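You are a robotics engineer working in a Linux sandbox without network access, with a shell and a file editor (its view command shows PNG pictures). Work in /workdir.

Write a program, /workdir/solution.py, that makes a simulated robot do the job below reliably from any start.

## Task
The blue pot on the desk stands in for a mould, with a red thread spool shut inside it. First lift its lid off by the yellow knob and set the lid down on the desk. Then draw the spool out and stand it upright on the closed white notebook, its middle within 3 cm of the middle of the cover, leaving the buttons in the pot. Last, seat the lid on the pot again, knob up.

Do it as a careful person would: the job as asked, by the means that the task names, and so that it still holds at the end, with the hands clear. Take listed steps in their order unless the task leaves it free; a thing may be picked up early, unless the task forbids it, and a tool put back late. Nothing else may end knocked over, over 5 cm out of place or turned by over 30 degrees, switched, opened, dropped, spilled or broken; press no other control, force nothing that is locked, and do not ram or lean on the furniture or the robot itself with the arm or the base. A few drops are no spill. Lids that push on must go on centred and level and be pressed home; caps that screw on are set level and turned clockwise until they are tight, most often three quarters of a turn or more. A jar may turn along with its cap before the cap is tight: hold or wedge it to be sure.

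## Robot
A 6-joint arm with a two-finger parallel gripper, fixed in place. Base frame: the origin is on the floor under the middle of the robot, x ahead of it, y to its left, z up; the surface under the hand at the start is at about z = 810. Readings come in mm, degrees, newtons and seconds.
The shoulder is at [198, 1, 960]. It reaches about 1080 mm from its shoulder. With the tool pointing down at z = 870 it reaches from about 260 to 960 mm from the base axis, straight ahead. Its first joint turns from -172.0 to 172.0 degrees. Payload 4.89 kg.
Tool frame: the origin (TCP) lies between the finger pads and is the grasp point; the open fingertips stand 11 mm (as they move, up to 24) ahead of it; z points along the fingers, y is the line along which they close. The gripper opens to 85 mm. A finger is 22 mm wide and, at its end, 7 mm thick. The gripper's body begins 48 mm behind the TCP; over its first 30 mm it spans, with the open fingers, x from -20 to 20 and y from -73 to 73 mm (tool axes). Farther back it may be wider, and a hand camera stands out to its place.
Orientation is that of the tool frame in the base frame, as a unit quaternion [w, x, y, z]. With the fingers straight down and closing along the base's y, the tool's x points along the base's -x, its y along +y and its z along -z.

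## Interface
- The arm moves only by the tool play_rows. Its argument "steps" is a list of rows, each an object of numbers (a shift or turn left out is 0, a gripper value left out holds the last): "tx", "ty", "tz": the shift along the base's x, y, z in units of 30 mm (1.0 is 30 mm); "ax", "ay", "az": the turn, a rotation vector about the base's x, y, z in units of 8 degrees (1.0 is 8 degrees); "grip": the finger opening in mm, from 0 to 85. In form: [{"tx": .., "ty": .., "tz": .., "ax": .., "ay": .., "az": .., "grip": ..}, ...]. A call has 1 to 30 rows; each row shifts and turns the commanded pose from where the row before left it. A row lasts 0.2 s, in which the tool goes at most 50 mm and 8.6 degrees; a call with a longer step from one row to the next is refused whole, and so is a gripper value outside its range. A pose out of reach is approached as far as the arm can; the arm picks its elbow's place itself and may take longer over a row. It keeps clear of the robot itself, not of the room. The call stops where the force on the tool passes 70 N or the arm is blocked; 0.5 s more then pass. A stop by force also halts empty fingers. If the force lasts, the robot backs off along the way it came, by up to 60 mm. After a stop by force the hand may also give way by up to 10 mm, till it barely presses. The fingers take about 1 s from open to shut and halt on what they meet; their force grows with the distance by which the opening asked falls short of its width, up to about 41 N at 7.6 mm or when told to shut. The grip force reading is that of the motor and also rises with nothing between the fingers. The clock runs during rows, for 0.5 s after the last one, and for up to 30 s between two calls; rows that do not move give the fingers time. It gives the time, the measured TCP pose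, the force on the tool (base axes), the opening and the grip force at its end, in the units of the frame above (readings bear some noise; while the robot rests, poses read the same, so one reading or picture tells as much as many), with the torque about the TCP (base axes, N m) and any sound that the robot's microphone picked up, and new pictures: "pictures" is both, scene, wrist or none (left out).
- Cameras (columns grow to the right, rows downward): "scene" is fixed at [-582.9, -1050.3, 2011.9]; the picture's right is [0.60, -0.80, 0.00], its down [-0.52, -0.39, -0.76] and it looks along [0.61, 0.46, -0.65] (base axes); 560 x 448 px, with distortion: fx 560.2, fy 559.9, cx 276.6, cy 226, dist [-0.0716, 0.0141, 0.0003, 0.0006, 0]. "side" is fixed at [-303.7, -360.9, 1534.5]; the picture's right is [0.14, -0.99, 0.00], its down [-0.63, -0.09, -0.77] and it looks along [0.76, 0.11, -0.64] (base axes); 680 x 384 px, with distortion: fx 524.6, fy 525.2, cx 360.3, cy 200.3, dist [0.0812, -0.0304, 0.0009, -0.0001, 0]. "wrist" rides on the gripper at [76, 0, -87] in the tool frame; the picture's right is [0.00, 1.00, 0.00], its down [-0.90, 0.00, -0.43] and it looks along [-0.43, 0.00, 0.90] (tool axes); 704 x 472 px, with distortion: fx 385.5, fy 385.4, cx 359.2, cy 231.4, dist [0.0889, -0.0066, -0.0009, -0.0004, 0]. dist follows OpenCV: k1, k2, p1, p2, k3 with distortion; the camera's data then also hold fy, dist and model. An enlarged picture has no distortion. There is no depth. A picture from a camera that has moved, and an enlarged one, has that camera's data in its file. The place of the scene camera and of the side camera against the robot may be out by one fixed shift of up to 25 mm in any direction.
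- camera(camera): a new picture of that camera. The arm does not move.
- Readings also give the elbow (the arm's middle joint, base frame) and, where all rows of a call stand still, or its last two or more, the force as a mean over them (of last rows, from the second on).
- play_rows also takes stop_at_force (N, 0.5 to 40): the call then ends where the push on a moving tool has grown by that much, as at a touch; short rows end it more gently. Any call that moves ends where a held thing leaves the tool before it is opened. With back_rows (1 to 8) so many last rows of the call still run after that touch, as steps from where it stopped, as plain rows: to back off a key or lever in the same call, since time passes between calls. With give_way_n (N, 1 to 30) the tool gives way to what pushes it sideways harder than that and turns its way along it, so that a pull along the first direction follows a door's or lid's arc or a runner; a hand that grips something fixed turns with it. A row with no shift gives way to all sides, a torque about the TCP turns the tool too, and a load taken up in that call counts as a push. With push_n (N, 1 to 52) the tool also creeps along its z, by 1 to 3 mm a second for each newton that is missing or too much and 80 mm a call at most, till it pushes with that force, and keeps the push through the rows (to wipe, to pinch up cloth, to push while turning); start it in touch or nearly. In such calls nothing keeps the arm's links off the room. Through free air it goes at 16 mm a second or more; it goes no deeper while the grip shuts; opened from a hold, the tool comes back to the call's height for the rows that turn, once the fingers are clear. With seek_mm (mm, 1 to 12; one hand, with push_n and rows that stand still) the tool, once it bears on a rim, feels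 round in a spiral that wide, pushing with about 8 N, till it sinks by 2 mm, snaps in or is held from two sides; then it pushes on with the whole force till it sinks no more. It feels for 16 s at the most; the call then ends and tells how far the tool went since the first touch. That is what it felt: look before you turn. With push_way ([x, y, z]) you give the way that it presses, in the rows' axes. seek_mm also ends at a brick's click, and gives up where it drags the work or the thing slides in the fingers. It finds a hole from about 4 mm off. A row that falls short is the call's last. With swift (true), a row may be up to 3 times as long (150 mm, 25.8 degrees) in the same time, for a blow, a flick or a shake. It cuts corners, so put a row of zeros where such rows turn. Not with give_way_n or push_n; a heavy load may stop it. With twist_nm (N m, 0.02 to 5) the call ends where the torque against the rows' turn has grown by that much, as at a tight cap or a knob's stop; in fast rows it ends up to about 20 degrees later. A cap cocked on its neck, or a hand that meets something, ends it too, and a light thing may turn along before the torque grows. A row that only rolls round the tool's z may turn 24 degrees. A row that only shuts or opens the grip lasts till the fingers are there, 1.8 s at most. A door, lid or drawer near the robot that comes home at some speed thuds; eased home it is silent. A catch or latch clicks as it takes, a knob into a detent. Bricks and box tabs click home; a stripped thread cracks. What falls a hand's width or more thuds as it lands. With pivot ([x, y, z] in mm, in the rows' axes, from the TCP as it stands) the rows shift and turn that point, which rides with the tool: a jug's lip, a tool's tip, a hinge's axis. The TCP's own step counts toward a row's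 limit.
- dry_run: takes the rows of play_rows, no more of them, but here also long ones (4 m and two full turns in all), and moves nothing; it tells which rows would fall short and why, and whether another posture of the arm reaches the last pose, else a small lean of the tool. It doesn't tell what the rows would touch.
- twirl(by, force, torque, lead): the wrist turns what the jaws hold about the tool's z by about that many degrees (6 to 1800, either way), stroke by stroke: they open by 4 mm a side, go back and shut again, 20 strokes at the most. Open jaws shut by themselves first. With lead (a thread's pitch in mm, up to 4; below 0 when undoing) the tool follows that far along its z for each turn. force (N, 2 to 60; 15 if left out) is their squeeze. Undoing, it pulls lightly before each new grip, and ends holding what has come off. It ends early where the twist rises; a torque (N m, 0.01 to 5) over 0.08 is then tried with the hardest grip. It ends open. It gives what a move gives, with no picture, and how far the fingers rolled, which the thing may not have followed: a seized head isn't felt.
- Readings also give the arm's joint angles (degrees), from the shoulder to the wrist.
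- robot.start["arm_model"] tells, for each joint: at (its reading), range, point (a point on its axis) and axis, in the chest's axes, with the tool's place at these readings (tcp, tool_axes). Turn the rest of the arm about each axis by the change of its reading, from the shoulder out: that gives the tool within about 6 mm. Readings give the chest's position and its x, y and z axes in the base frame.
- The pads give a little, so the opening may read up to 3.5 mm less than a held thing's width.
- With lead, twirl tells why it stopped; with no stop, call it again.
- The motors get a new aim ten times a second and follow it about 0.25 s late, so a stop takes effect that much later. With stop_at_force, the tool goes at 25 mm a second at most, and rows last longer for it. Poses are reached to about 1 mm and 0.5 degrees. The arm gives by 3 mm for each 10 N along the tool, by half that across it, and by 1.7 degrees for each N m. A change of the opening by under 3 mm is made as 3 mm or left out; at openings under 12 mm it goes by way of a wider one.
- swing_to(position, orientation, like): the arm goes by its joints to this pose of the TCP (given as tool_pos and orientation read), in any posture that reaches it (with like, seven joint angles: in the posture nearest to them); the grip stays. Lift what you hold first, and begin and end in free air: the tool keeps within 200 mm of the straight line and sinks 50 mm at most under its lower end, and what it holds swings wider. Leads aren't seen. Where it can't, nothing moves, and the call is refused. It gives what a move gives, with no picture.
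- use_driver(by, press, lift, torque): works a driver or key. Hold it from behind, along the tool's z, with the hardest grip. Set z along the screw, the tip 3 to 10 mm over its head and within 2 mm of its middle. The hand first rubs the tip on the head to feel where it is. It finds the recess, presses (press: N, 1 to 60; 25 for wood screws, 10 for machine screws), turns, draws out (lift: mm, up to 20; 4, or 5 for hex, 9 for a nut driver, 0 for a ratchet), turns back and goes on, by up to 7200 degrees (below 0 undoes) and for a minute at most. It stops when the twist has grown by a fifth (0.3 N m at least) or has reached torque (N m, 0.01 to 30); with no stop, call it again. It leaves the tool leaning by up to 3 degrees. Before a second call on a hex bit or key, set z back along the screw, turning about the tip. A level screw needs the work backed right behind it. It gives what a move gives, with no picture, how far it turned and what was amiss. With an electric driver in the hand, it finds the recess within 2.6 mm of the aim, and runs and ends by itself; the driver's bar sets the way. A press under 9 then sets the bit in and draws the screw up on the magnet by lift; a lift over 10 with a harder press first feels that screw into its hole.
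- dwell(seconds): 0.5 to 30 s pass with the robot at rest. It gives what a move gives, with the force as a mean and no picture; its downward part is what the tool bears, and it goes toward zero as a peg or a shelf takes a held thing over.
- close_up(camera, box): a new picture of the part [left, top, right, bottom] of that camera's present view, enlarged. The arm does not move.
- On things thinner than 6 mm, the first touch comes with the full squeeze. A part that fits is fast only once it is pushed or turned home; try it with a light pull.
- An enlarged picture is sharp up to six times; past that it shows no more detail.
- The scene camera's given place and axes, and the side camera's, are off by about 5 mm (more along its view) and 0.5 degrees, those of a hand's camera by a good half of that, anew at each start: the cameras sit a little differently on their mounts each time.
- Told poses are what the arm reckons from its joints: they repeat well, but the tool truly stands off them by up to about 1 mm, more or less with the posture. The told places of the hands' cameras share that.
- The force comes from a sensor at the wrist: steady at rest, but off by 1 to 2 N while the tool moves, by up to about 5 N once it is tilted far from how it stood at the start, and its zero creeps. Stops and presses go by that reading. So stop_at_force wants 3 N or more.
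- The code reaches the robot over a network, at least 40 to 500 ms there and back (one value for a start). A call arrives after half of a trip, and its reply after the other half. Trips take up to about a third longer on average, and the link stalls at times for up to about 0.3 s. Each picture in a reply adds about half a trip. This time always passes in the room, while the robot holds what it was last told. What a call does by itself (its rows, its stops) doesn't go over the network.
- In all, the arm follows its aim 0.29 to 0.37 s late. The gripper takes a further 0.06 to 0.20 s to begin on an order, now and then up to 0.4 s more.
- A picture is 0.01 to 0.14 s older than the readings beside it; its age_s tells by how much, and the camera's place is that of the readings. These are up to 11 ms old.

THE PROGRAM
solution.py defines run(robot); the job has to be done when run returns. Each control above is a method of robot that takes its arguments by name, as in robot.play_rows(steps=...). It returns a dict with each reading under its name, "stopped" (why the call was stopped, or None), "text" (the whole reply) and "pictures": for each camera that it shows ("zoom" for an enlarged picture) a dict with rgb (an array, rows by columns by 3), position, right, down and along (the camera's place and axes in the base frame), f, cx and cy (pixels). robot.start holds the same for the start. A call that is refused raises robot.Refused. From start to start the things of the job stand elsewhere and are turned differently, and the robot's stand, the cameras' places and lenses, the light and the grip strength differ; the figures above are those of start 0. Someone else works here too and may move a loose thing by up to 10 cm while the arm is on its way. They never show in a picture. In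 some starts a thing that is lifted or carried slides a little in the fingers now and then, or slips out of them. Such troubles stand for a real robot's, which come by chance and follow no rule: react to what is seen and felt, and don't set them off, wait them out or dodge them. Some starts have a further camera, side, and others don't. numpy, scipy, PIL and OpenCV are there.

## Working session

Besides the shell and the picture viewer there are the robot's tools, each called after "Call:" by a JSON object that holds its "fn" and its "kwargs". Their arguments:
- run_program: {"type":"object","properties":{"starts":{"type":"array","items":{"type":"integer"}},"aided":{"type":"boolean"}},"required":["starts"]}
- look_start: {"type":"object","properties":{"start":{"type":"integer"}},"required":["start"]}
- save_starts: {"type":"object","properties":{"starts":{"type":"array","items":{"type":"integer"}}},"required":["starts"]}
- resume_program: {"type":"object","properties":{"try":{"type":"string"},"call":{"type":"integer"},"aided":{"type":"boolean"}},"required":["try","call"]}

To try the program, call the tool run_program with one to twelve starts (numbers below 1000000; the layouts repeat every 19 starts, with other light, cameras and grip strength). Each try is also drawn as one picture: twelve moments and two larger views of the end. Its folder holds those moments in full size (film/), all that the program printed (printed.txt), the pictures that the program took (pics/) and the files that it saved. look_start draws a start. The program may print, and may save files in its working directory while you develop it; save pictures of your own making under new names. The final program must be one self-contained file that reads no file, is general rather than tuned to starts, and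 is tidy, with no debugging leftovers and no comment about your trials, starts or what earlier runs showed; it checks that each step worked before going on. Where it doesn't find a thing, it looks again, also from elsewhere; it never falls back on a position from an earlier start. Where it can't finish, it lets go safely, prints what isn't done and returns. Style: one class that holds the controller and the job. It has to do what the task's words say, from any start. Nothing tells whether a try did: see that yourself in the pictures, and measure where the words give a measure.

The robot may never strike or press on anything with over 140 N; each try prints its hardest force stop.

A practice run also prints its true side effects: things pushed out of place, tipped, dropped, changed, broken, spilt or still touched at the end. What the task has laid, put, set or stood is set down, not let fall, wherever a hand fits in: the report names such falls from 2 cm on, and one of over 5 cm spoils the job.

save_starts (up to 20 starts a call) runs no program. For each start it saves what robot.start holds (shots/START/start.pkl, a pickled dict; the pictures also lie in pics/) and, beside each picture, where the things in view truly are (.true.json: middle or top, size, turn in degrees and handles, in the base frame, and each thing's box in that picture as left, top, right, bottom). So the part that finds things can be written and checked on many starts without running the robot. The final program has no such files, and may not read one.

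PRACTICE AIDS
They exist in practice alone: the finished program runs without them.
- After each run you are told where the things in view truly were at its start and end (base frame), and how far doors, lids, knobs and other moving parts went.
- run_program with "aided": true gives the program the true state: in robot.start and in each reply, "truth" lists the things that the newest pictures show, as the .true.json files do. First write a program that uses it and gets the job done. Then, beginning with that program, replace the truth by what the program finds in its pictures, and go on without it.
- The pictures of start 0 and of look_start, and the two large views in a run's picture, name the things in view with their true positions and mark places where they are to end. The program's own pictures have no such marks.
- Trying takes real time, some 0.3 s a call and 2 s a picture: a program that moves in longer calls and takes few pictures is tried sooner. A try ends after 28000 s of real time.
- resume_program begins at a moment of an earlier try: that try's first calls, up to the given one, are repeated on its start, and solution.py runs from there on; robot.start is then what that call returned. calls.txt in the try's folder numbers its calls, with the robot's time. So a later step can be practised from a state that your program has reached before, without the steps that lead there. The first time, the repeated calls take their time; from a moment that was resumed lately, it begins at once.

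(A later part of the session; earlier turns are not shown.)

View /workdir/m_wrist.png

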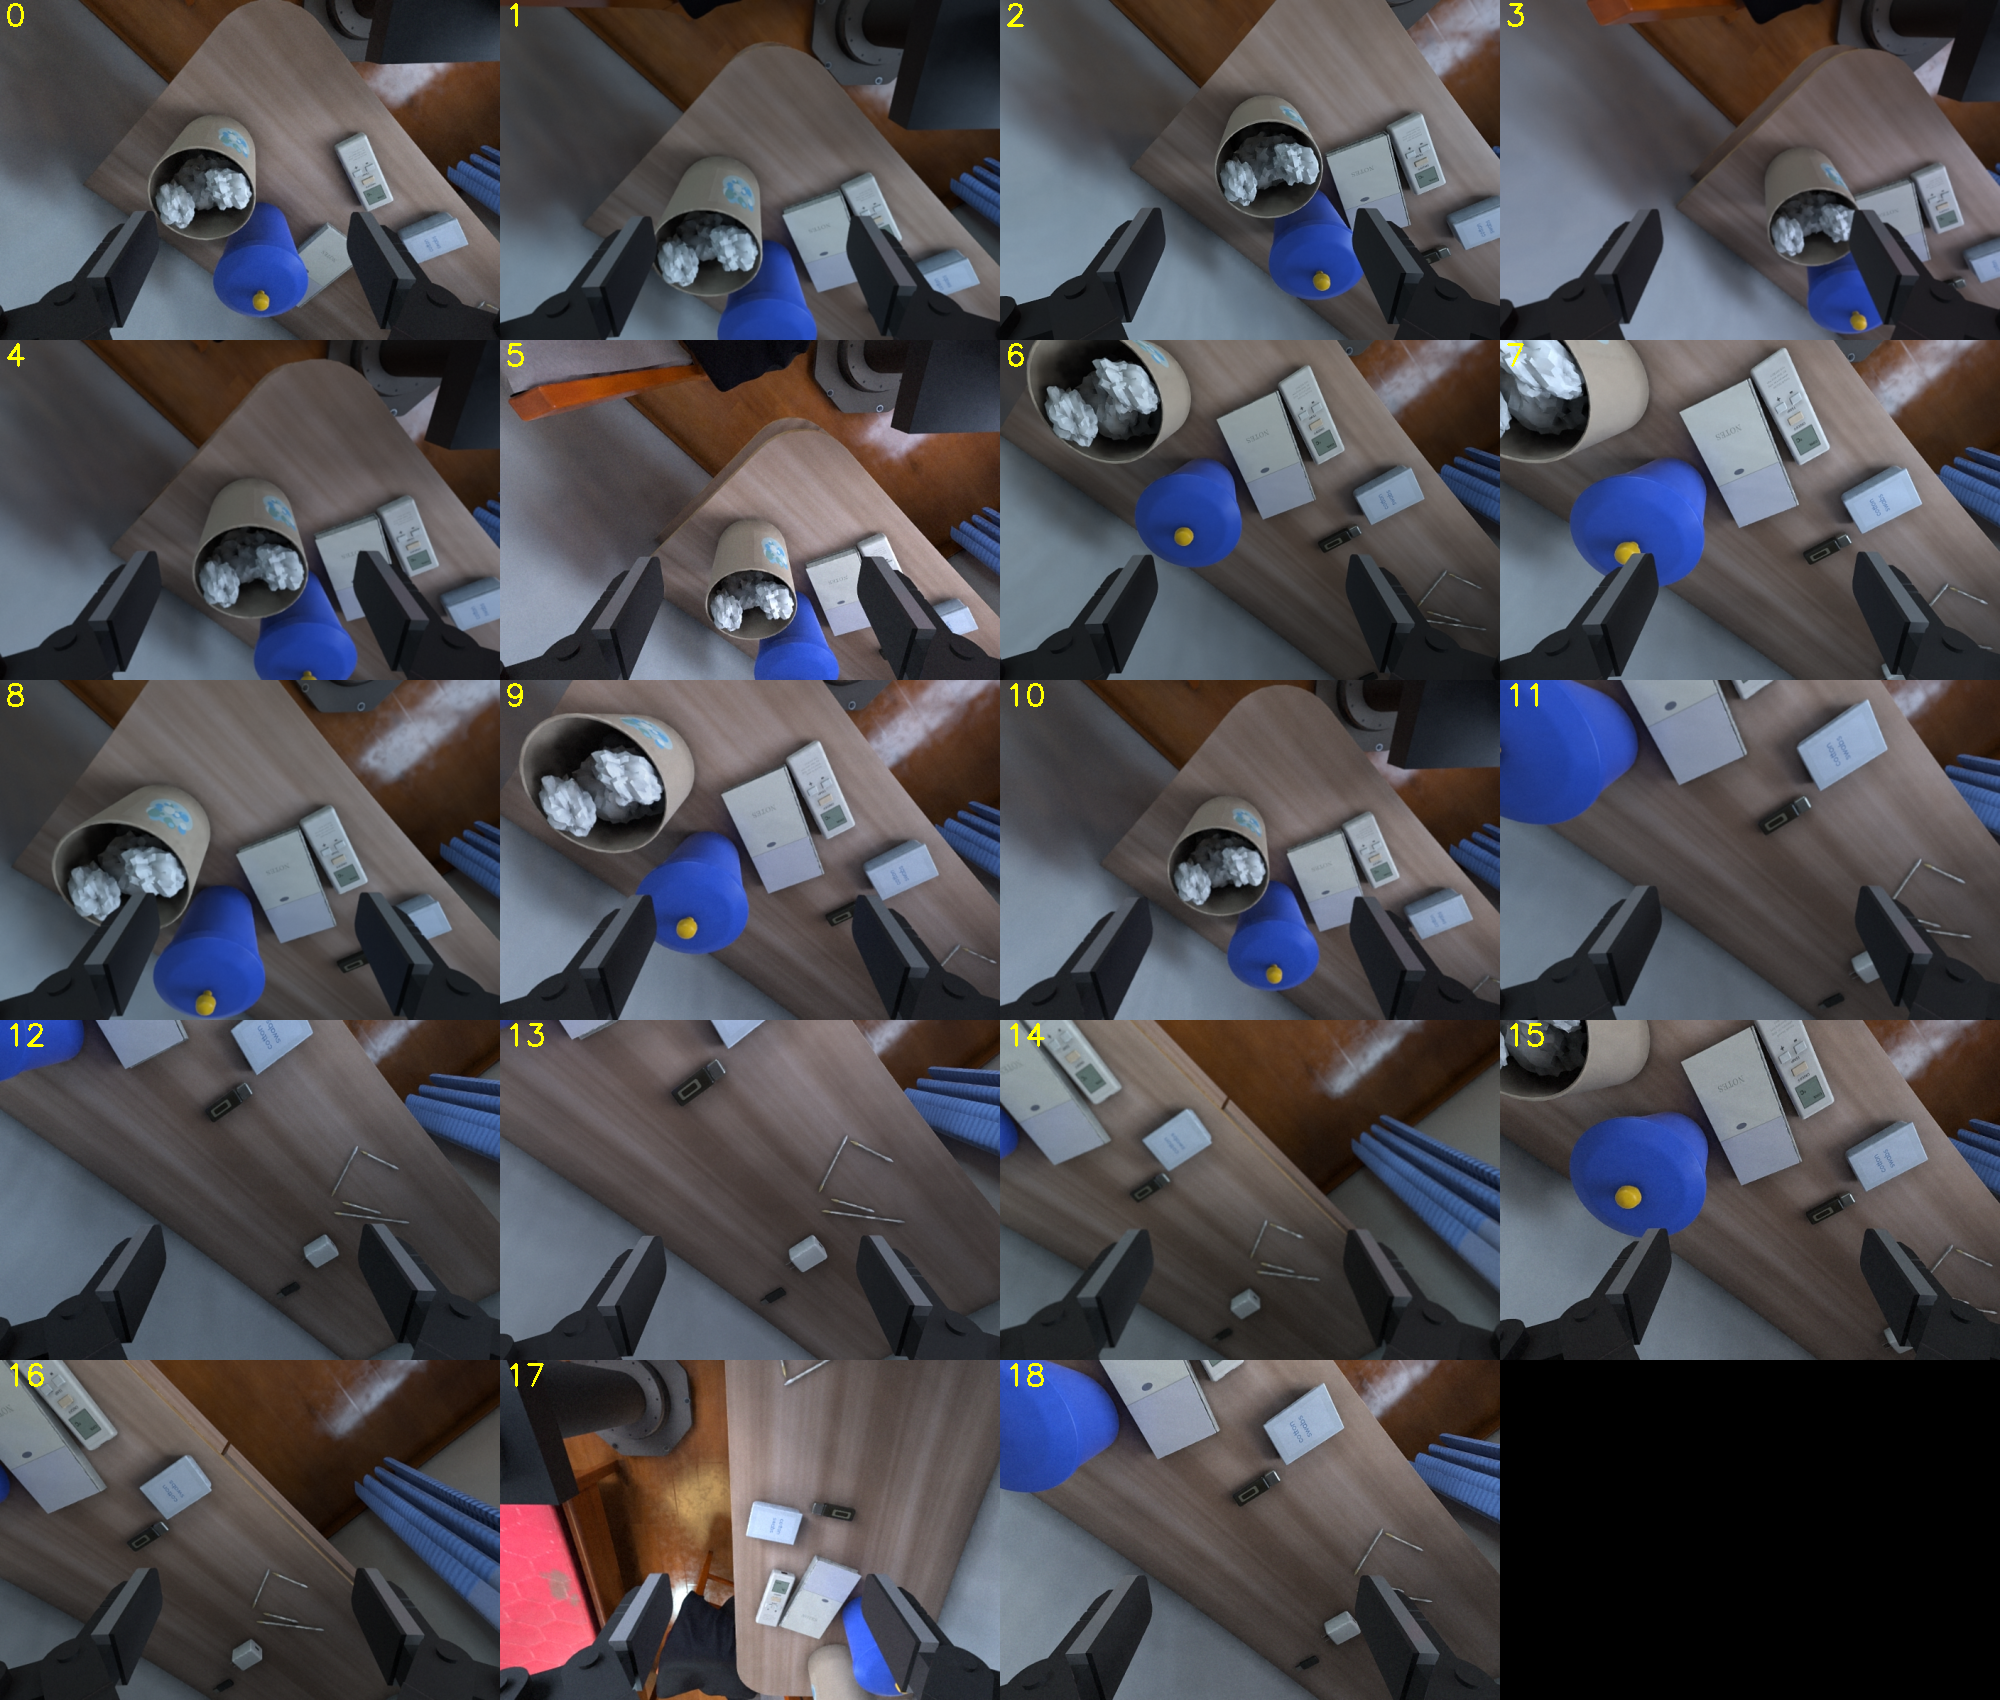

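View /workdir/m_scene.png

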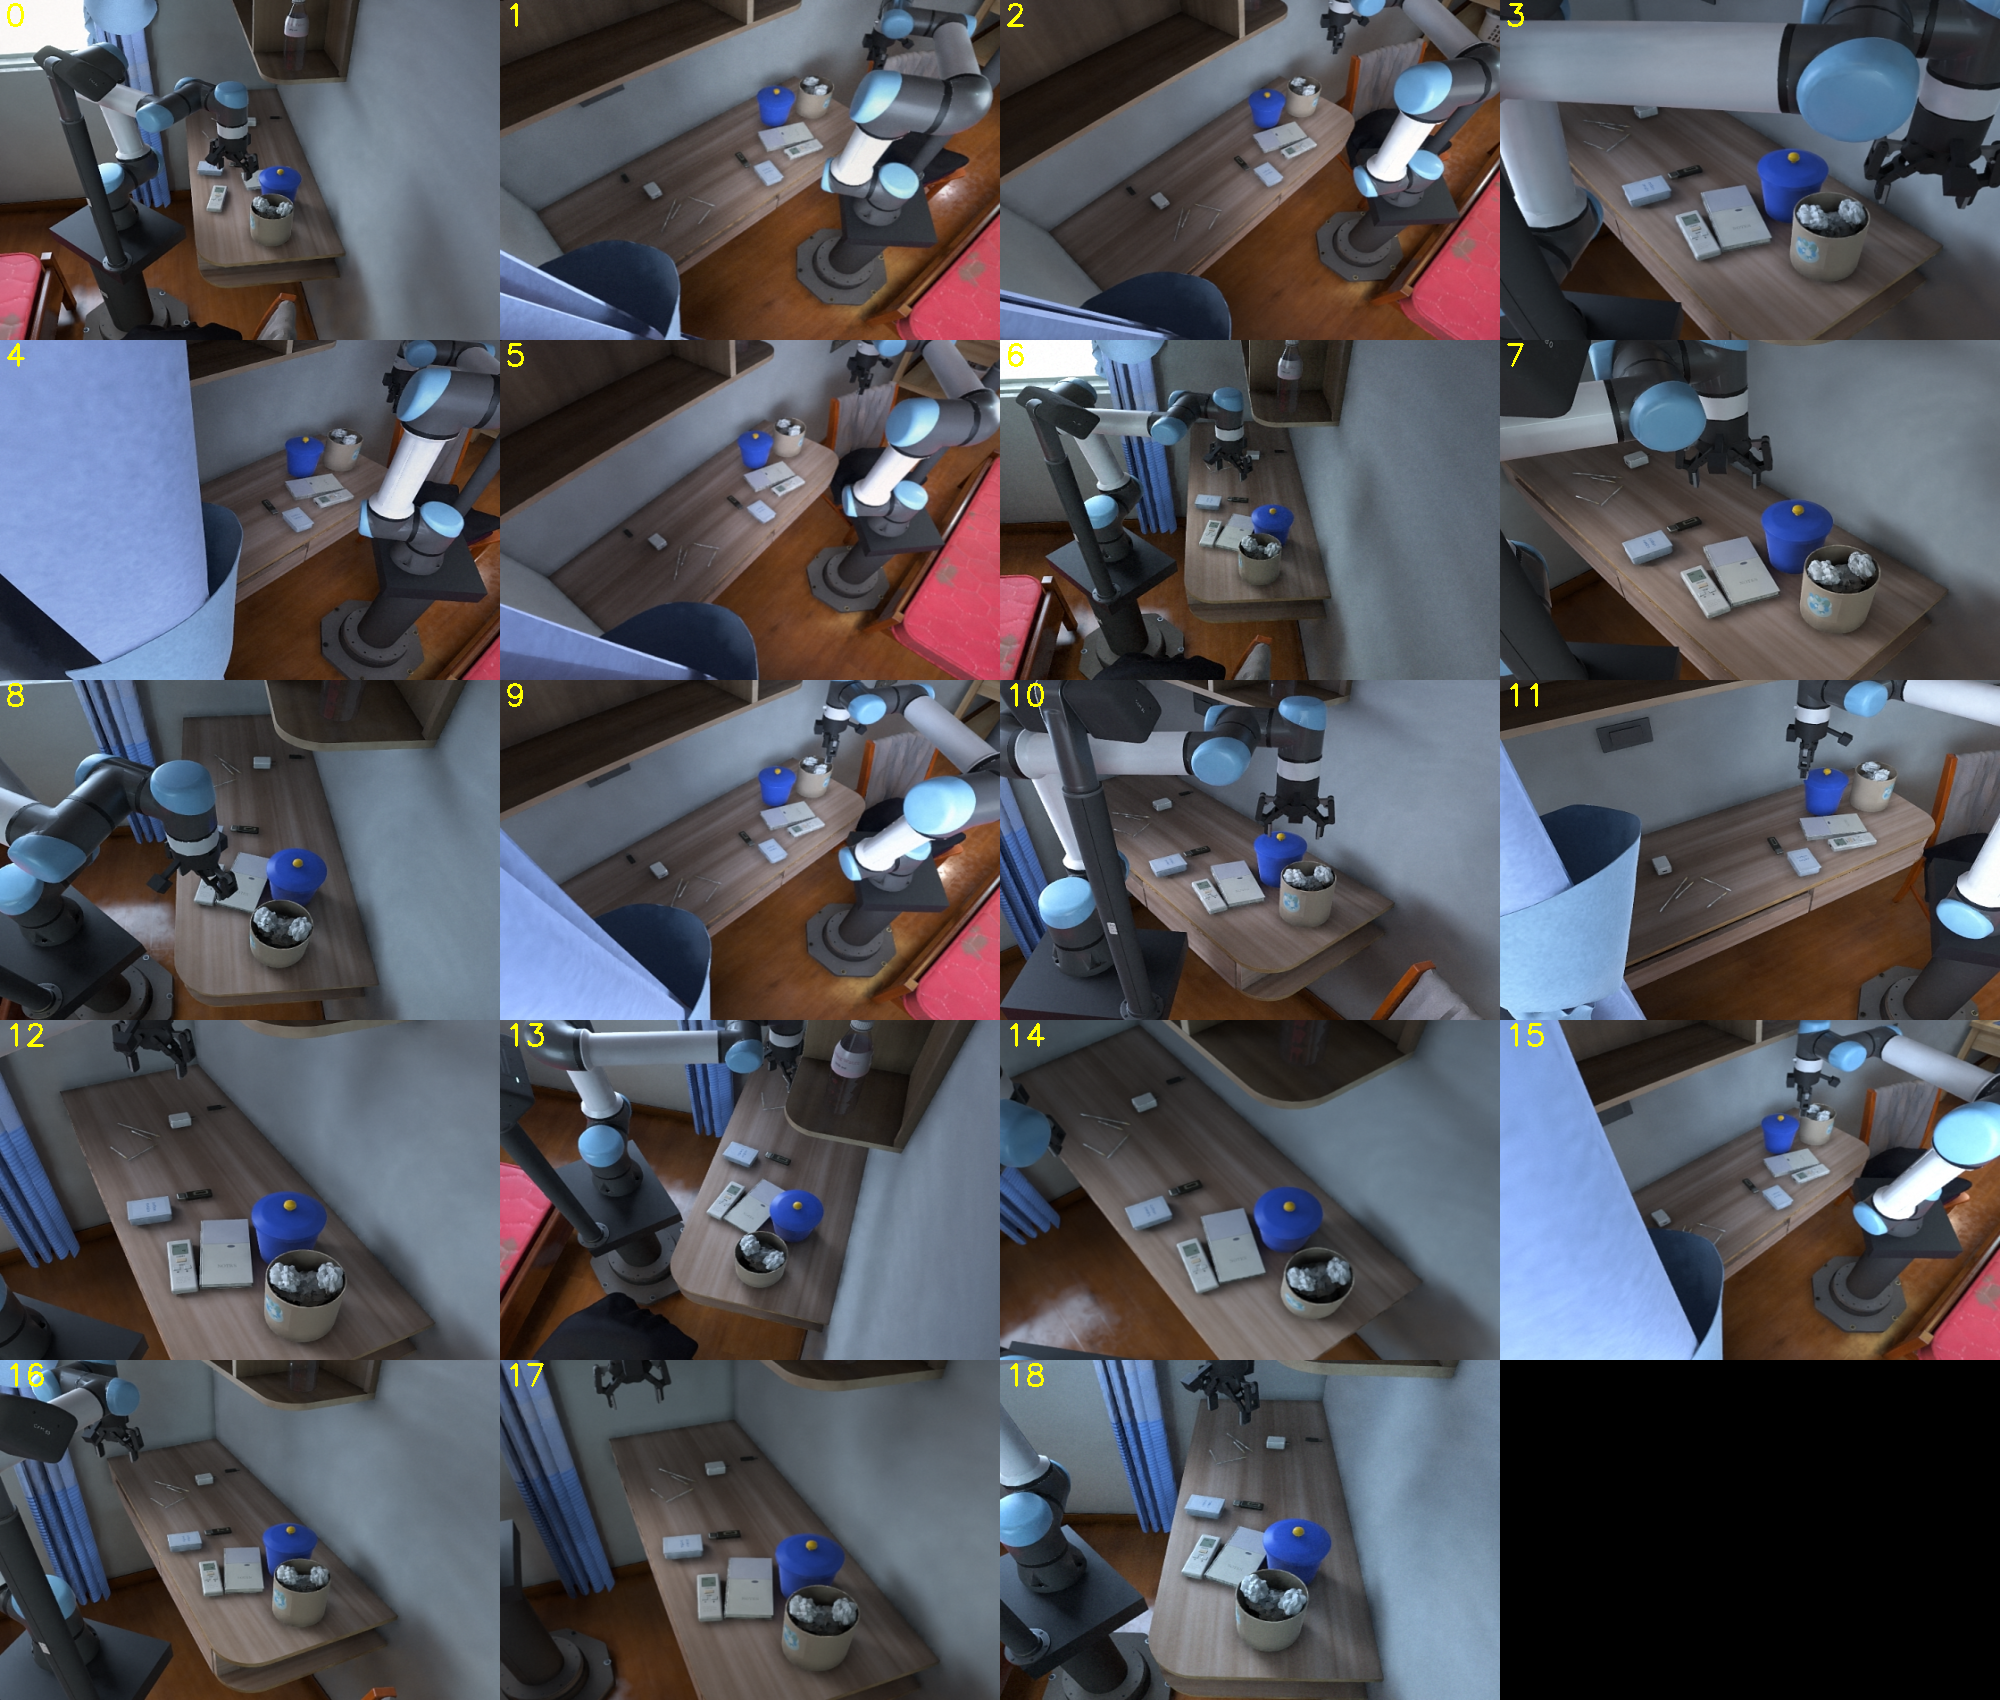

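```bash
cd /workdir && cat > util.py <<'E'
import pickle,json,glob,cv2,numpy as np
def load(s): return pickle.load(open(f'shots/{s}/start.pkl','rb'))
def truth(s):
    seen={}
    for f in glob.glob(f'shots/{s}/pics/*.true.json'):
        for t in json.load(open(f))['things']: seen.setdefault(t['name'],t)
    return seen
def desk(s):
    t=truth(s)['wall desk top']; a=np.radians(t['yaw'])
    R=np.array([[np.cos(a),-np.sin(a),0],[np.sin(a),np.cos(a),0],[0,0,1]])
    return np.array([t['top'][0],t['top'][1],0.]),R
def K(p): return np.array([[p['f'],0,p['cx']],[0,p.get('fy',p['f']),p['cy']],[0,0,1.]])
def proj(p,X):
    X=np.atleast_2d(X).astype(float)
    R=np.array([p['right'],p['down'],p['along']])
    c=(X-p['position'])@R.T
    return cv2.projectPoints(c,np.zeros(3),np.zeros(3),K(p),np.array(p.get('dist',np.zeros(5)),float))[0][:,0]
def ray(p,uv):
    n=cv2.undistortPoints(np.array(uv,float).reshape(-1,1,2),K(p),np.array(p.get('dist',np.zeros(5)),float))[:,0]
    R=np.array([p['right'],p['down'],p['along']])
    d=np.c_[n,np.ones(len(n))]@R
    return d/np.linalg.norm(d,axis=1)[:,None]
def loadpic(path):
    p=json.load(open(path.replace('.png','.json')))
    for k in ['position','right','down','along','dist']:
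        if k in p: p[k]=np.array(p[k],float)
    p['rgb']=cv2.imread(path)[:,:,::-1].copy()
    return p
E
python - <<'E'
from util import *
ims=[]
for s,c in [(0,'scene'),(13,'scene'),(1,'scene'),(8,'scene'),(5,'scene'),(10,'scene')]:
    p=load(s)['pictures'][c]; o,R=desk(s)
    im=cv2.resize(p['rgb'][:,:,::-1],None,fx=1.5,fy=1.5,interpolation=cv2.INTER_CUBIC)
    im=np.clip(255*(im/255.)**0.7,0,255).astype(np.uint8)
    for z,col in [(1358,(0,255,0))]:
        pts=[(-550,200),(330,200),(330,0),(-550,0)]
        P=np.vstack([np.linspace([*a,z],[*b,z],30) for a,b in zip(pts,pts[1:]+pts[:1])])
        uv=proj(p,P@R.T+o)*1.5+.25
        for u in uv:
            if abs(u).max()<3000: cv2.circle(im,tuple(int(x) for x in u),2,col,-1)
    ims.append(im)
cv2.imwrite('v.png',np.vstack([np.hstack(ims[:2]),np.hstack(ims[2:4]),np.hstack(ims[4:])]))
E
```

```text
(no output)
```

View /workdir/v.png

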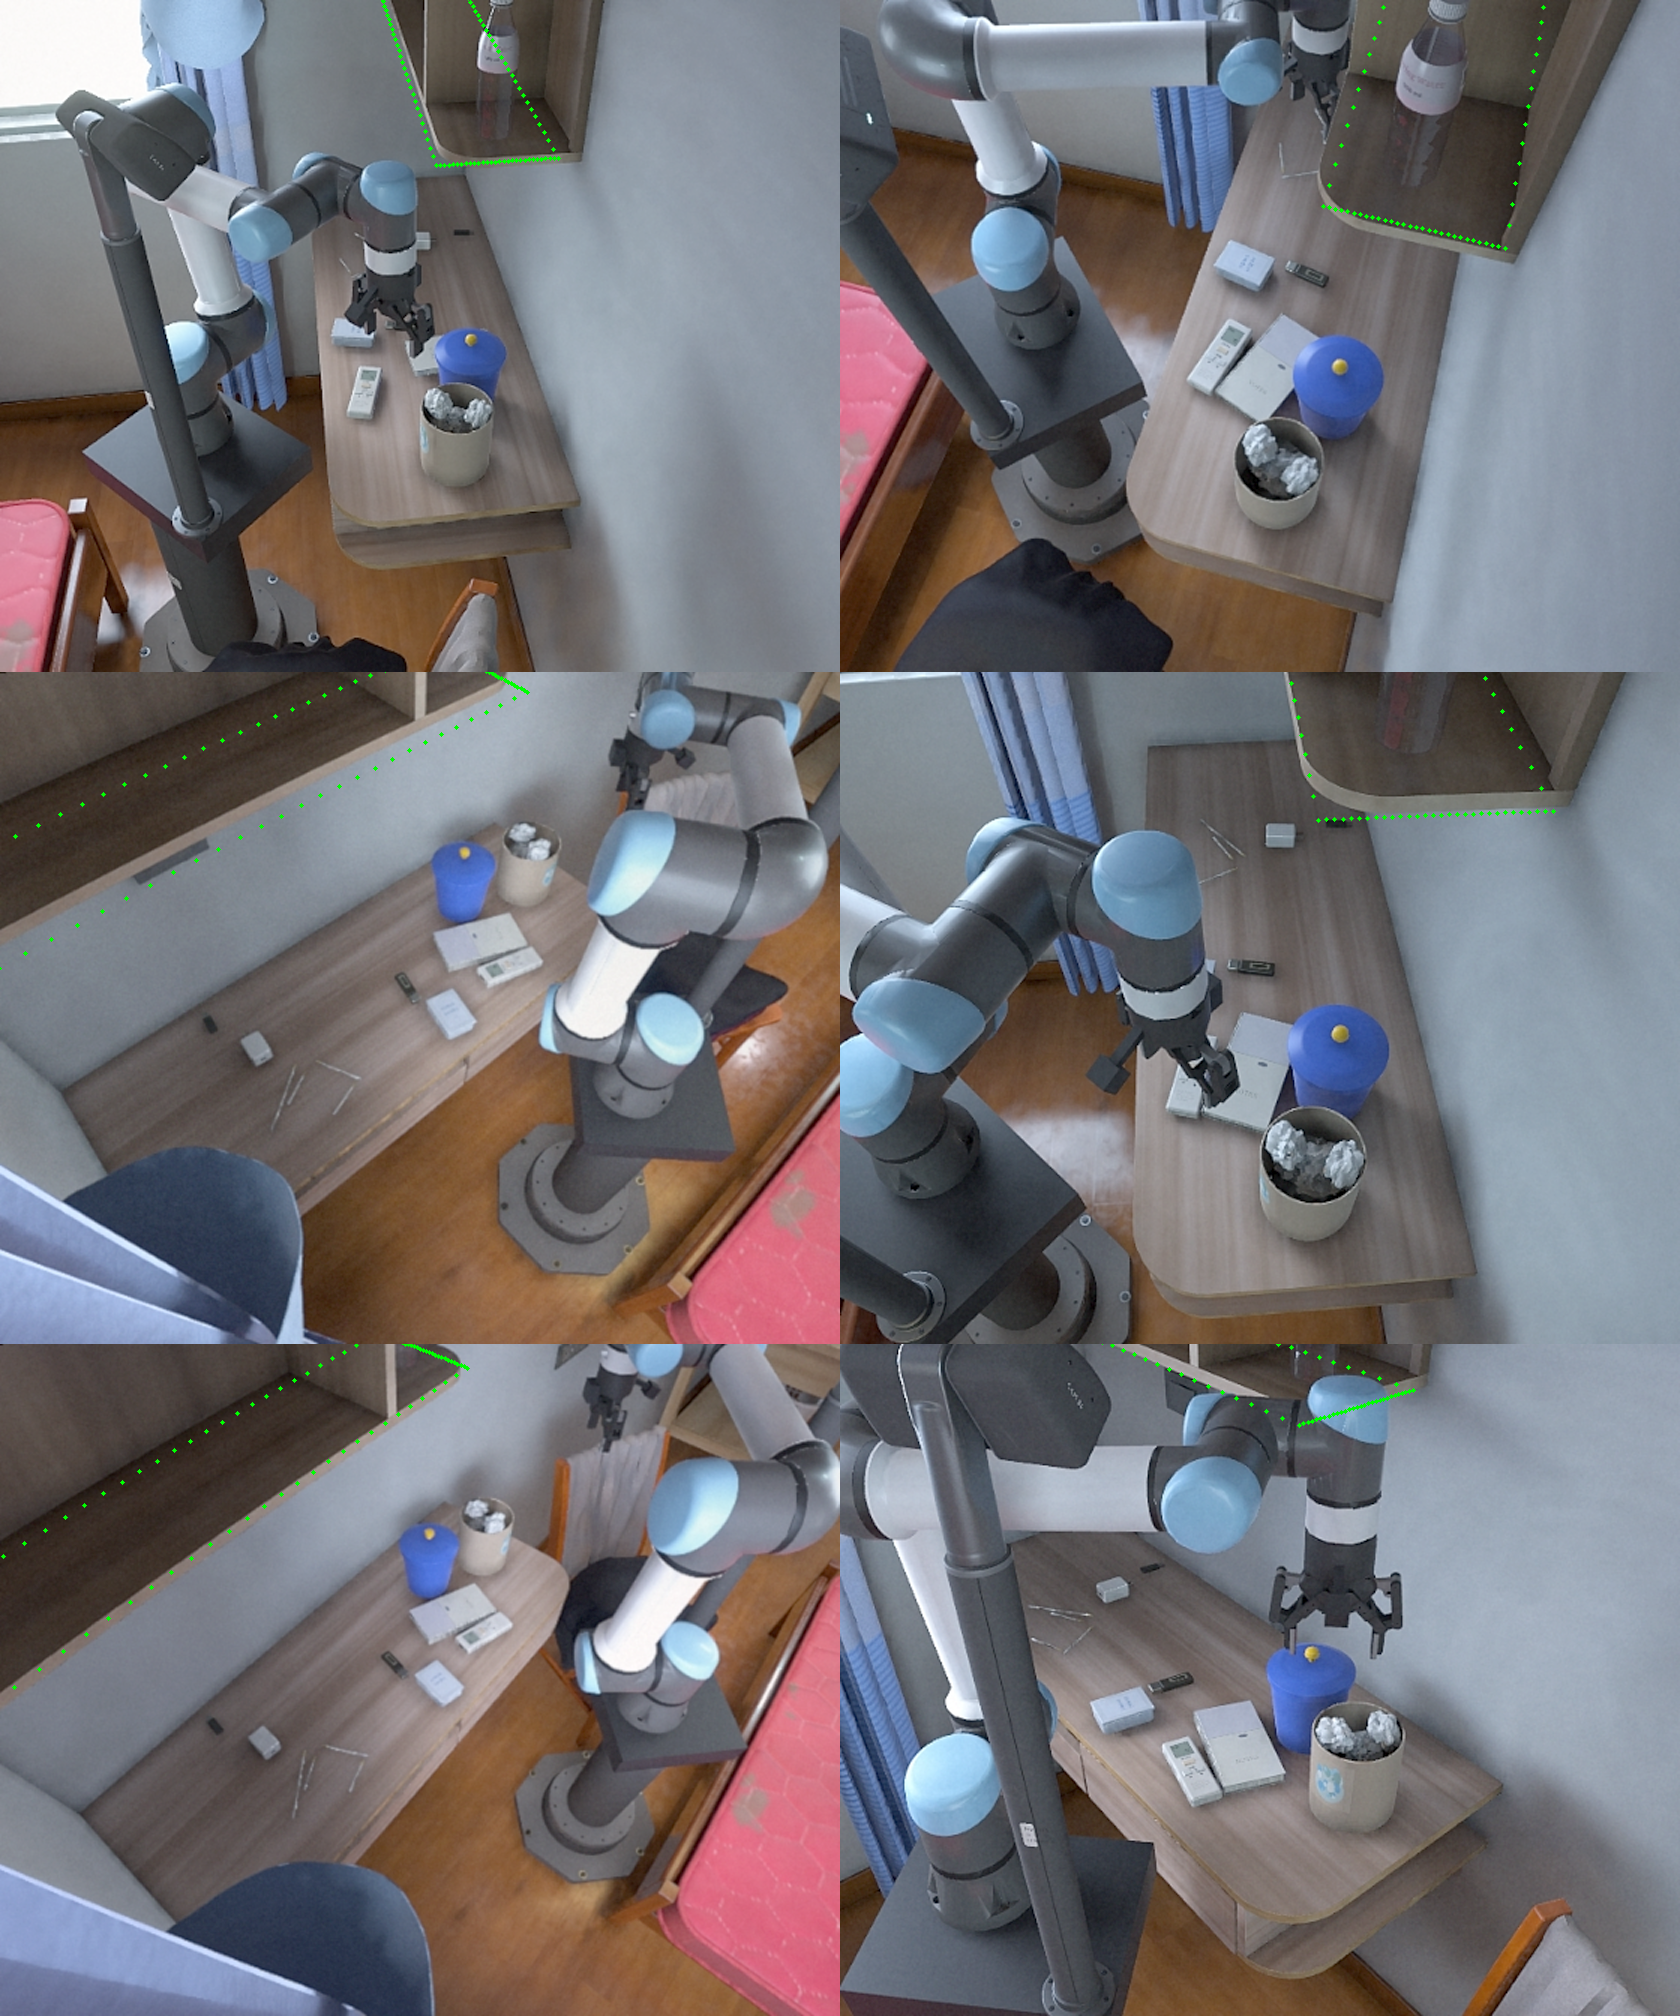

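```bash
cd /workdir && cat > base_dev.py <<'E'
import numpy as np, cv2, json
from scipy.spatial.transform import Rotation as Rot

def down(yaw):
    c,s=np.cos(np.radians(yaw)),np.sin(np.radians(yaw))
    return np.array([[-c,-s,0],[-s,c,0],[0,0,-1.]])

class A:
    def __init__(s,robot):
        s.r=robot; s.last=robot.start; s.grip=85
    def pos(s): return np.array(s.last['tool_pos'],float)
    def R(s):
        w,x,y,z=s.last['orientation']; return Rot.from_quat([x,y,z,w]).as_matrix()
    def show(s,tag):
        l=s.last
        print(tag,l['clock'],l['tool_pos'],l['orientation'],'F',l['ft_force'],'T',l['wrist_torque'],'g',l['grip_width'],l['gripper_force'],l['stopped'],l['joint angles'],[x for x in l['text'].split('\n') if x.split(':')[0] not in l])
    def move(s,p,R=None,step=30,grip=None,tag='',**k):
        d=np.array(p,float)-s.pos()
        rv=np.zeros(3) if R is None else np.degrees(Rot.from_matrix(R@s.R().T).as_rotvec())
        n=int(max(1,np.ceil(np.linalg.norm(d)/step),np.ceil(np.linalg.norm(rv)/8)))
        row=dict(zip(['tx','ty','tz','ax','ay','az'],[float(x) for x in np.r_[d/30/n,rv/8/n]]))
        if grip is not None: row['grip']=grip
        rows=[row]*n
        while rows:
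            s.last=s.r.play_rows(steps=rows[:30],**k); rows=rows[30:]
            if s.last['stopped']: break
        s.show(tag)
    def jaw(s,g,**k):
        s.last=s.r.play_rows(steps=[{'grip':g}],**k); s.show('jaw')
E
cat base_dev.py > solution.py; cat >> solution.py <<'E'
def run(robot):
    a=A(robot)
    T={t['name']:t for t in robot.start['truth']}
    d=T['wall desk top']; yaw=d['yaw']+90
    u=np.array([np.cos(np.radians(d['yaw'])),np.sin(np.radians(d['yaw'])),0]); v=np.array([-u[1],u[0],0]); o=np.array([*d['top'][:2],0])
    k=np.array(T['pot lid']['handles'][0])
    p=a.pos(); 
    a.move([p[0],p[1],1045],down(yaw),pictures='wrist')
    a.move([*(k-v*100)[:2],1045],down(yaw),pictures='wrist')
    a.move([k[0],k[1],1045],down(yaw),pictures='both')
    a.move([k[0],k[1],1010],down(yaw),grip=50,pictures='wrist')
    a.move([k[0],k[1],982],down(yaw),pictures='wrist',step=10,stop_at_force=6)
    a.jaw(0,pictures='wrist')
    for i in range(4):
        a.move(a.pos()+[0,0,3],tag='lift')
    a.move([k[0],k[1],1020],pictures='both',step=10)
    s=o+u*(-30)+v*100
    a.move([s[0],s[1],1020],pictures='wrist')
    a.move([s[0],s[1],875],pictures='wrist')
    a.move([s[0],s[1],845],step=3,stop_at_force=4,pictures='wrist')
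    a.jaw(50,pictures='both')
    a.move([s[0],s[1],1045],pictures='wrist')
    a.move([k[0],k[1],1045],grip=85,pictures='both')
    for t in a.last['truth']: print(t)
    robot.close_up(camera='wrist',box=[235,60,470,260])
    a.move([k[0],k[1],1000],pictures='wrist')
    a.move([*(k+u*-60)[:2],1045],down(yaw+60),pictures='wrist')
    a.move([*(k+v*-40)[:2],1020],down(yaw),pictures='wrist')
E
```

```text
(no output)
```

Call:
{"fn": "run_program", "kwargs": {"starts": [6], "aided": true}}

```text
start 6: the program ran to its end; ended at 38 s after 21 calls; force stops 0; side effects: none; picture: runs/002_start6/film.png
truly, at the start (base frame, mm): pot lid middle [444.0, -390.0, 960.0], turned -135.0 degrees; wall desk top top [619.0, -124.0, 810.0], turned -135.0 degrees; notebook middle [396.0, -279.0, 819.0], turned -67.0 degrees; pot middle [444.0, -390.0, 875.0], turned -135.0 degrees; crumpled tissue middle [284.0, -432.0, 957.0], turned -125.0 degrees; crumpled tissue middle [314.0, -499.0, 945.0], turned -161.0 degrees; crumpled tissue middle [307.0, -457.0, 904.0], turned -131.0 degrees; water bottle middle [505.0, -372.0, 1491.0], turned -75.0 degrees; desk bin middle [296.0, -463.0, 882.0], turned -127.0 degrees; notebook cover middle [397.0, -282.0, 828.0], turned to -0.0 degrees (shut 0.0, open 170.0); remote plus key middle [325.0, -230.0, 829.0], slid to -0.0 (shut 0.0, open 2.0); remote power key middle [338.0, -211.0, 829.0], slid to -0.0 (shut 0.0, open 2.0); remote minus key middle [314.0, -212.0, 829.0], slid to -0.0 (shut 0.0, open 2.0); remote control middle [331.0, -215.0, 819.0], turned -60.0 degrees; crumpled tissue middle [297.0, -461.0, 847.0], turned -135.0 degrees; swab box lid middle [455.0, -80.0, 837.0], turned -147.0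 degrees
truly, at the end (base frame, mm): pot lid middle [712.0, -174.0, 835.0], turned -135.0 degrees; wall desk top top [619.0, -124.0, 810.0], turned -135.0 degrees; thread spool middle [444.0, -390.0, 838.0], turned -135.0 degrees; notebook middle [396.0, -279.0, 819.0], turned -67.0 degrees; pot middle [444.0, -390.0, 875.0], turned -135.0 degrees; crumpled tissue middle [284.0, -432.0, 957.0], turned -125.0 degrees; crumpled tissue middle [314.0, -499.0, 945.0], turned -161.0 degrees; crumpled tissue middle [307.0, -457.0, 904.0], turned -131.0 degrees; spare button middle [426.0, -375.0, 816.0], turned -76.0 degrees; spare button middle [460.0, -373.0, 816.0], turned -95.0 degrees; spare button middle [427.0, -407.0, 816.0], turned -135.0 degrees; notebook cover middle [397.0, -282.0, 828.0], turned to -0.0 degrees (shut 0.0, open 170.0); spare button middle [462.0, -406.0, 816.0], turned -115.0 degrees; desk bin middle [296.0, -463.0, 882.0], turned -127.0 degrees; remote power key middle [338.0, -211.0, 829.0], slid to -0.0 (shut 0.0, open 2.0); remote control middle [331.0, -215.0, 819.0], turned -60.0 degrees
truly, parts that move: notebook cover turns from 0 (shut) to 170 (open) degrees: -0 at the start, -0 to -0 on the way, -0 at the end; remote plus key slides from 0 (shut) to 2 (open) mm: -0 at the start, -0 to -0 on the way, -0 at the end; remote power key slides from 0 (shut) to 2 (open) mm: -0 at the start, -0 to -0 on the way, -0 at the end; remote minus key slides from 0 (shut) to 2 (open) mm: -0 at the start, -0 to -0 on the way, -0 at the end; right desk drawer slides from 0 (shut) to 290 (open) mm: 0 at the start, 0 to 0 on the way, 0 at the end; left desk drawer slides from 0 (shut) to 290 (open) mm: 0 at the start, 0 to 0 on the way, 0 at the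 end
[444.0, -390.0, 838.0], 'size': [28.0, 28.0, 43.0], 'yaw': -135.0, 'tilt': 1, 'foot_top_z': [817.0, 860.0]}
{'name': 'notebook', 'centre': [396.0, -279.0, 819.0], 'size': [99.0, 185.0, 18.0], 'yaw': -67.0, 'tilt': 0, 'foot_top_z': [810.0, 828.0]}
{'name': 'pot', 'centre': [444.0, -390.0, 875.0], 'size': [136.0, 133.0, 131.0], 'yaw': -135.0, 'tilt': 0, 'foot_top_z': [810.0, 941.0]}
{'name': 'crumpled tissue', 'centre': [284.0, -432.0, 957.0], 'size': [64.0, 48.0, 50.0], 'yaw': -125.0, 'tilt': 31, 'foot_top_z': [919.0, 995.0]}
{'name': 'crumpled tissue', 'centre': [314.0, -499.0, 945.0], 'size': [63.0, 49.0, 39.0], 'yaw': -161.0, 'tilt': 45, 'foot_top_z': [907.0, 983.0]}
{'name': 'crumpled tissue', 'centre': [307.0, -457.0, 904.0], 'size': [102.0, 107.0, 62.0], 'yaw': -131.0, 'tilt': 21, 'foot_top_z': [849.0, 959.0]}
{'name': 'spare button', 'centre': [462.0, -406.0, 816.0], 'size': [22.0, 22.0, 4.0], 'yaw': -115.0, 'tilt': 0, 'foot_top_z': [814.0, 818.0]}
{'name': 'spare button', 'centre': [460.0, -373.0, 816.0], 'size': [22.0, 22.0, 4.0], 'yaw': -95.0, 'tilt': 0, 'foot_top_z': [814.0, 818.0]}
{'name': 'spare button', 'centre': [427.0, -407.0, 816.0], 'size': [22.0, 22.0, 4.0], 'yaw': -135.0, 'tilt': 0, 'foot_top_z': [814.0, 818.0]}
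{'name': 'spare button', 'centre': [426.0, -375.0, 816.0], 'size': [22.0, 22.0, 4.0], 'yaw': -76.0, 'tilt': 0, 'foot_top_z': [814.0, 818.0]}
{'name': 'desk bin', 'centre': [296.0, -463.0, 882.0], 'size': [130.0, 127.0, 143.0], 'yaw': -127.0, 'tilt': 0, 'foot_top_z': [810.0, 953.0]}
{'name': 'notebook cover', 'centre': [397.0, -282.0, 828.0], 'moves': 'turns', 'axis': [-0.92, -0.39, 0.0], 'pivot': [378.0, -237.0, 828.0], 'now': -0.0, 'shut_open': [0.0, 170.0]}
{'name': 'remote power key', 'centre': [338.0, -211.0, 829.0], 'moves': 'slides', 'axis': [0.0, 0.0, -1.0], 'now': -0.0, 'shut_open': [0.0, 2.0]}
{'name': 'remote control', 'centre': [331.0, -215.0, 819.0], 'size': [50.0, 138.0, 19.0], 'yaw': -60.0, 'tilt': 0, 'foot_top_z': [810.0, 829.0]}
 32.6 [444.1, -390.0, 1000.3] [0.001, 0.381, 0.925, -0.002] F [-0.1, -0.4, 0.3] T [0.06, -0.02, 0.01] g 85.3 0.1 None [-59.5, 8.5, 0.0, 102.1, 110.9, 90.1, -14.7] []
 35.1 [486.8, -347.2, 1044.9] [-0.002, -0.128, 0.992, -0.001] F [0.0, -0.6, 0.5] T [0.08, 0.0, -0.01] g 85.3 0.1 None [-53.2, 7.2, 0.0, 96.8, 104.0, 90.2, -67.9] []
 37.6 [415.6, -362.2, 1020.4] [0.002, 0.383, 0.924, 0.001] F [0.1, -0.5, 0.3] T [0.09, 0.01, 0.0] g 85.3 0.1 None [-61.0, 2.2, 0.0, 106.0, 108.4, 89.7, -16.0] []
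```

```bash
cd /workdir && cut -c1-220 runs/002_start6/printed.txt | head -24; ls runs/002_start6 runs/002_start6/pics; cat runs/002_start6/calls.txt | cut -c1-200 | head -8
```

```text
 2.0 [343.7, -304.0, 1045.1] [0.001, 0.382, 0.924, 0.002] F [-0.3, -0.5, 0.1] T [0.08, -0.05, 0.02] g 85.3 0.0 None [-65.9, -12.0, 0.0, 115.0, 102.9, 89.7, -21.0] []
 3.3 [374.4, -318.8, 1044.3] [-0.002, 0.382, 0.924, -0.002] F [-0.4, -0.3, 0.4] T [0.04, -0.09, 0.0] g 85.3 0.0 None [-62.7, -7.1, 0.0, 111.2, 104.1, 90.3, -17.8] []
 5.1 [444.0, -390.1, 1045.9] [0.001, 0.386, 0.923, 0.001] F [-0.1, 0.1, 0.0] T [-0.03, -0.04, -0.02] g 85.3 0.1 None [-59.7, 6.8, 0.0, 97.2, 104.0, 89.9, -14.3] []
 6.4 [444.1, -390.2, 1010.3] [0.0, 0.381, 0.925, 0.001] F [0.0, 0.0, 0.0] T [-0.01, -0.01, 0.01] g 50.3 0.0 None [-59.7, 8.1, 0.0, 101.0, 109.1, 89.9, -14.9] []
 8.5 [443.3, -389.4, 981.8] [0.0, 0.381, 0.925, 0.001] F [-0.1, 0.3, 0.6] T [-0.04, -0.02, 0.02] g 50.3 0.1 None [-59.7, 9.4, 0.0, 103.9, 113.4, 89.9, -14.9] []
jaw 10.5 [443.5, -390.3, 985.9] [0.003, 0.381, 0.925, -0.002] F [-0.7, 0.5, 10.3] T [0.0, -0.07, 0.01] g 22.1 32.8 None [-59.7, 9.2, 0.0, 103.7, 113.3, 90.0, -14.8] []
lift 11.6 [443.6, -390.4, 985.9] [0.002, 0.381, 0.925, -0.002] F [-0.4, 0.8, 4.7] T [-0.03, -0.1, 0.01] g 22.1 32.8 None [-59.7, 9.2, 0.0, 103.7, 113.2, 90.0, -14.9] []
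lift 12.6 [443.6, -390.3, 987.0] [0.001, 0.381, 0.925, -0.002] F [0.2, 0.2, -0.4] T [-0.04, 0.02, -0.02] g 22.1 32.0 None [-59.6, 9.2, 0.0, 103.4, 112.8, 90.2, -14.8] []
lift 13.8 [443.7, -390.6, 990.3] [0.001, 0.381, 0.925, -0.002] F [-0.1, -0.3, -0.3] T [0.04, -0.01, 0.0] g 22.4 7.4 None [-59.6, 9.0, 0.0, 103.1, 112.4, 90.2, -14.8] []
lift 14.9 [443.4, -390.2, 993.3] [0.001, 0.381, 0.925, -0.002] F [0.1, -0.1, -0.7] T [0.01, -0.01, -0.02] g 22.1 33.8 None [-59.6, 8.9, 0.0, 102.8, 111.9, 90.2, -14.8] []
 16.3 [444.3, -389.4, 1020.1] [0.0, 0.381, 0.925, -0.002] F [0.1, -0.1, -0.8] T [0.01, 0.01, -0.01] g 22.1 33.1 None [-59.5, 7.6, 0.0, 100.1, 107.9, 90.2, -14.7] []
 19.6 [710.1, -173.6, 1020.2] [0.001, 0.381, 0.925, -0.003] F [-0.2, -0.6, -0.2] T [0.07, -0.06, 0.01] g 22.1 32.8 None [-26.3, 24.5, 0.0, 77.9, 102.5, 90.3, 18.5] []
 21.5 [711.7, -173.7, 875.5] [0.001, 0.381, 0.925, -0.002] F [-0.2, -0.6, 0.0] T [0.08, -0.03, 0.02] g 22.1 32.8 None [-26.3, 32.0, 0.0, 89.2, 121.3, 90.3, 18.5] []
 23.8 [711.6, -173.6, 861.6] [0.002, 0.381, 0.925, -0.003] F [-0.2, -0.3, 0.8] T [0.01, -0.07, 0.03] g 22.1 32.7 stopped in row 8: the force on the tool changed by as much as was asked; the commanded pose now lies on the
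jaw 25.5 [711.1, -173.2, 861.6] [0.001, 0.381, 0.925, -0.002] F [-0.2, 0.0, 0.0] T [0.01, -0.03, 0.03] g 50.0 0.0 None [-26.3, 32.9, 0.0, 90.0, 123.1, 90.3, 18.6] []
 27.8 [710.8, -173.2, 1045.0] [0.001, 0.381, 0.925, -0.002] F [-0.4, -0.5, -0.4] T [0.06, -0.07, 0.01] g 50.3 0.2 None [-26.3, 23.9, 0.0, 75.1, 99.2, 90.3, 18.6] []
 31.1 [444.4, -390.6, 1044.6] [0.002, 0.381, 0.925, -0.002] F [0.1, -0.3, 0.3] T [0.05, 0.02, 0.02] g 85.3 0.0 None [-59.6, 6.8, 0.0, 97.4, 104.4, 90.0, -14.8] []
{'name': 'pot lid', 'centre': [712.0, -174.0, 835.0], 'size': [138.0, 138.0, 50.0], 'yaw': -135.0, 'tilt': 0, 'foot_top_z': [810.0, 860.0], 'handles': [[712.0, -174.0, 850.0]]}
{'name': 'wall desk top', 'top': [619.0, -124.0, 810.0], 'size': [1100.0, 400.0], 'yaw': -135.0}
{'name': 'thread spool', 'centre': [444.0, -390.0, 838.0], 'size': [28.0, 28.0, 43.0], 'yaw': -135.0, 'tilt': 1, 'foot_top_z': [817.0, 860.0]}
{'name': 'notebook', 'centre': [396.0, -279.0, 819.0], 'size': [99.0, 185.0, 18.0], 'yaw': -67.0, 'tilt': 0, 'foot_top_z': [810.0, 828.0]}
{'name': 'pot', 'centre': [444.0, -390.0, 875.0], 'size': [136.0, 133.0, 131.0], 'yaw': -135.0, 'tilt': 0, 'foot_top_z': [810.0, 941.0]}
{'name': 'crumpled tissue', 'centre': [284.0, -432.0, 957.0], 'size': [64.0, 48.0, 50.0], 'yaw': -125.0, 'tilt': 31, 'foot_top_z': [919.0, 995.0]}
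{'name': 'crumpled tissue', 'centre': [314.0, -499.0, 945.0], 'size': [63.0, 49.0, 39.0], 'yaw': -161.0, 'tilt': 45, 'foot_top_z': [907.0, 983.0]}
runs/002_start6:
calls.txt
film
film.png
pics
printed.txt
solution.py

runs/002_start6/pics:
000_scene.json
000_scene.png
000_side.json
000_side.png
000_wrist.json
000_wrist.png
001_wrist.json
001_wrist.png
002_wrist.json
002_wrist.png
003_scene.json
003_scene.png
003_wrist.json
003_wrist.png
004_wrist.json
004_wrist.png
005_wrist.json
005_wrist.png
006_wrist.json
006_wrist.png
012_scene.json
012_scene.png
012_wrist.json
012_wrist.png
013_wrist.json
013_wrist.png
014_wrist.json
014_wrist.png
016_wrist.json
016_wrist.png
017_scene.json
017_scene.png
017_wrist.json
017_wrist.png
018_wrist.json
018_wrist.png
019_scene.json
019_scene.png
019_wrist.json
019_wrist.png
020_zoom.json
020_zoom.png
021_wrist.json
021_wrist.png
022_wrist.json
022_wrist.png
023_wrist.json
023_wrist.png
1 2.0 s play_rows
2 3.3 s play_rows
3 5.1 s play_rows
4 6.4 s play_rows
5 8.5 s play_rows
6 10.5 s play_rows
7 11.6 s play_rows
8 12.6 s play_rows
```

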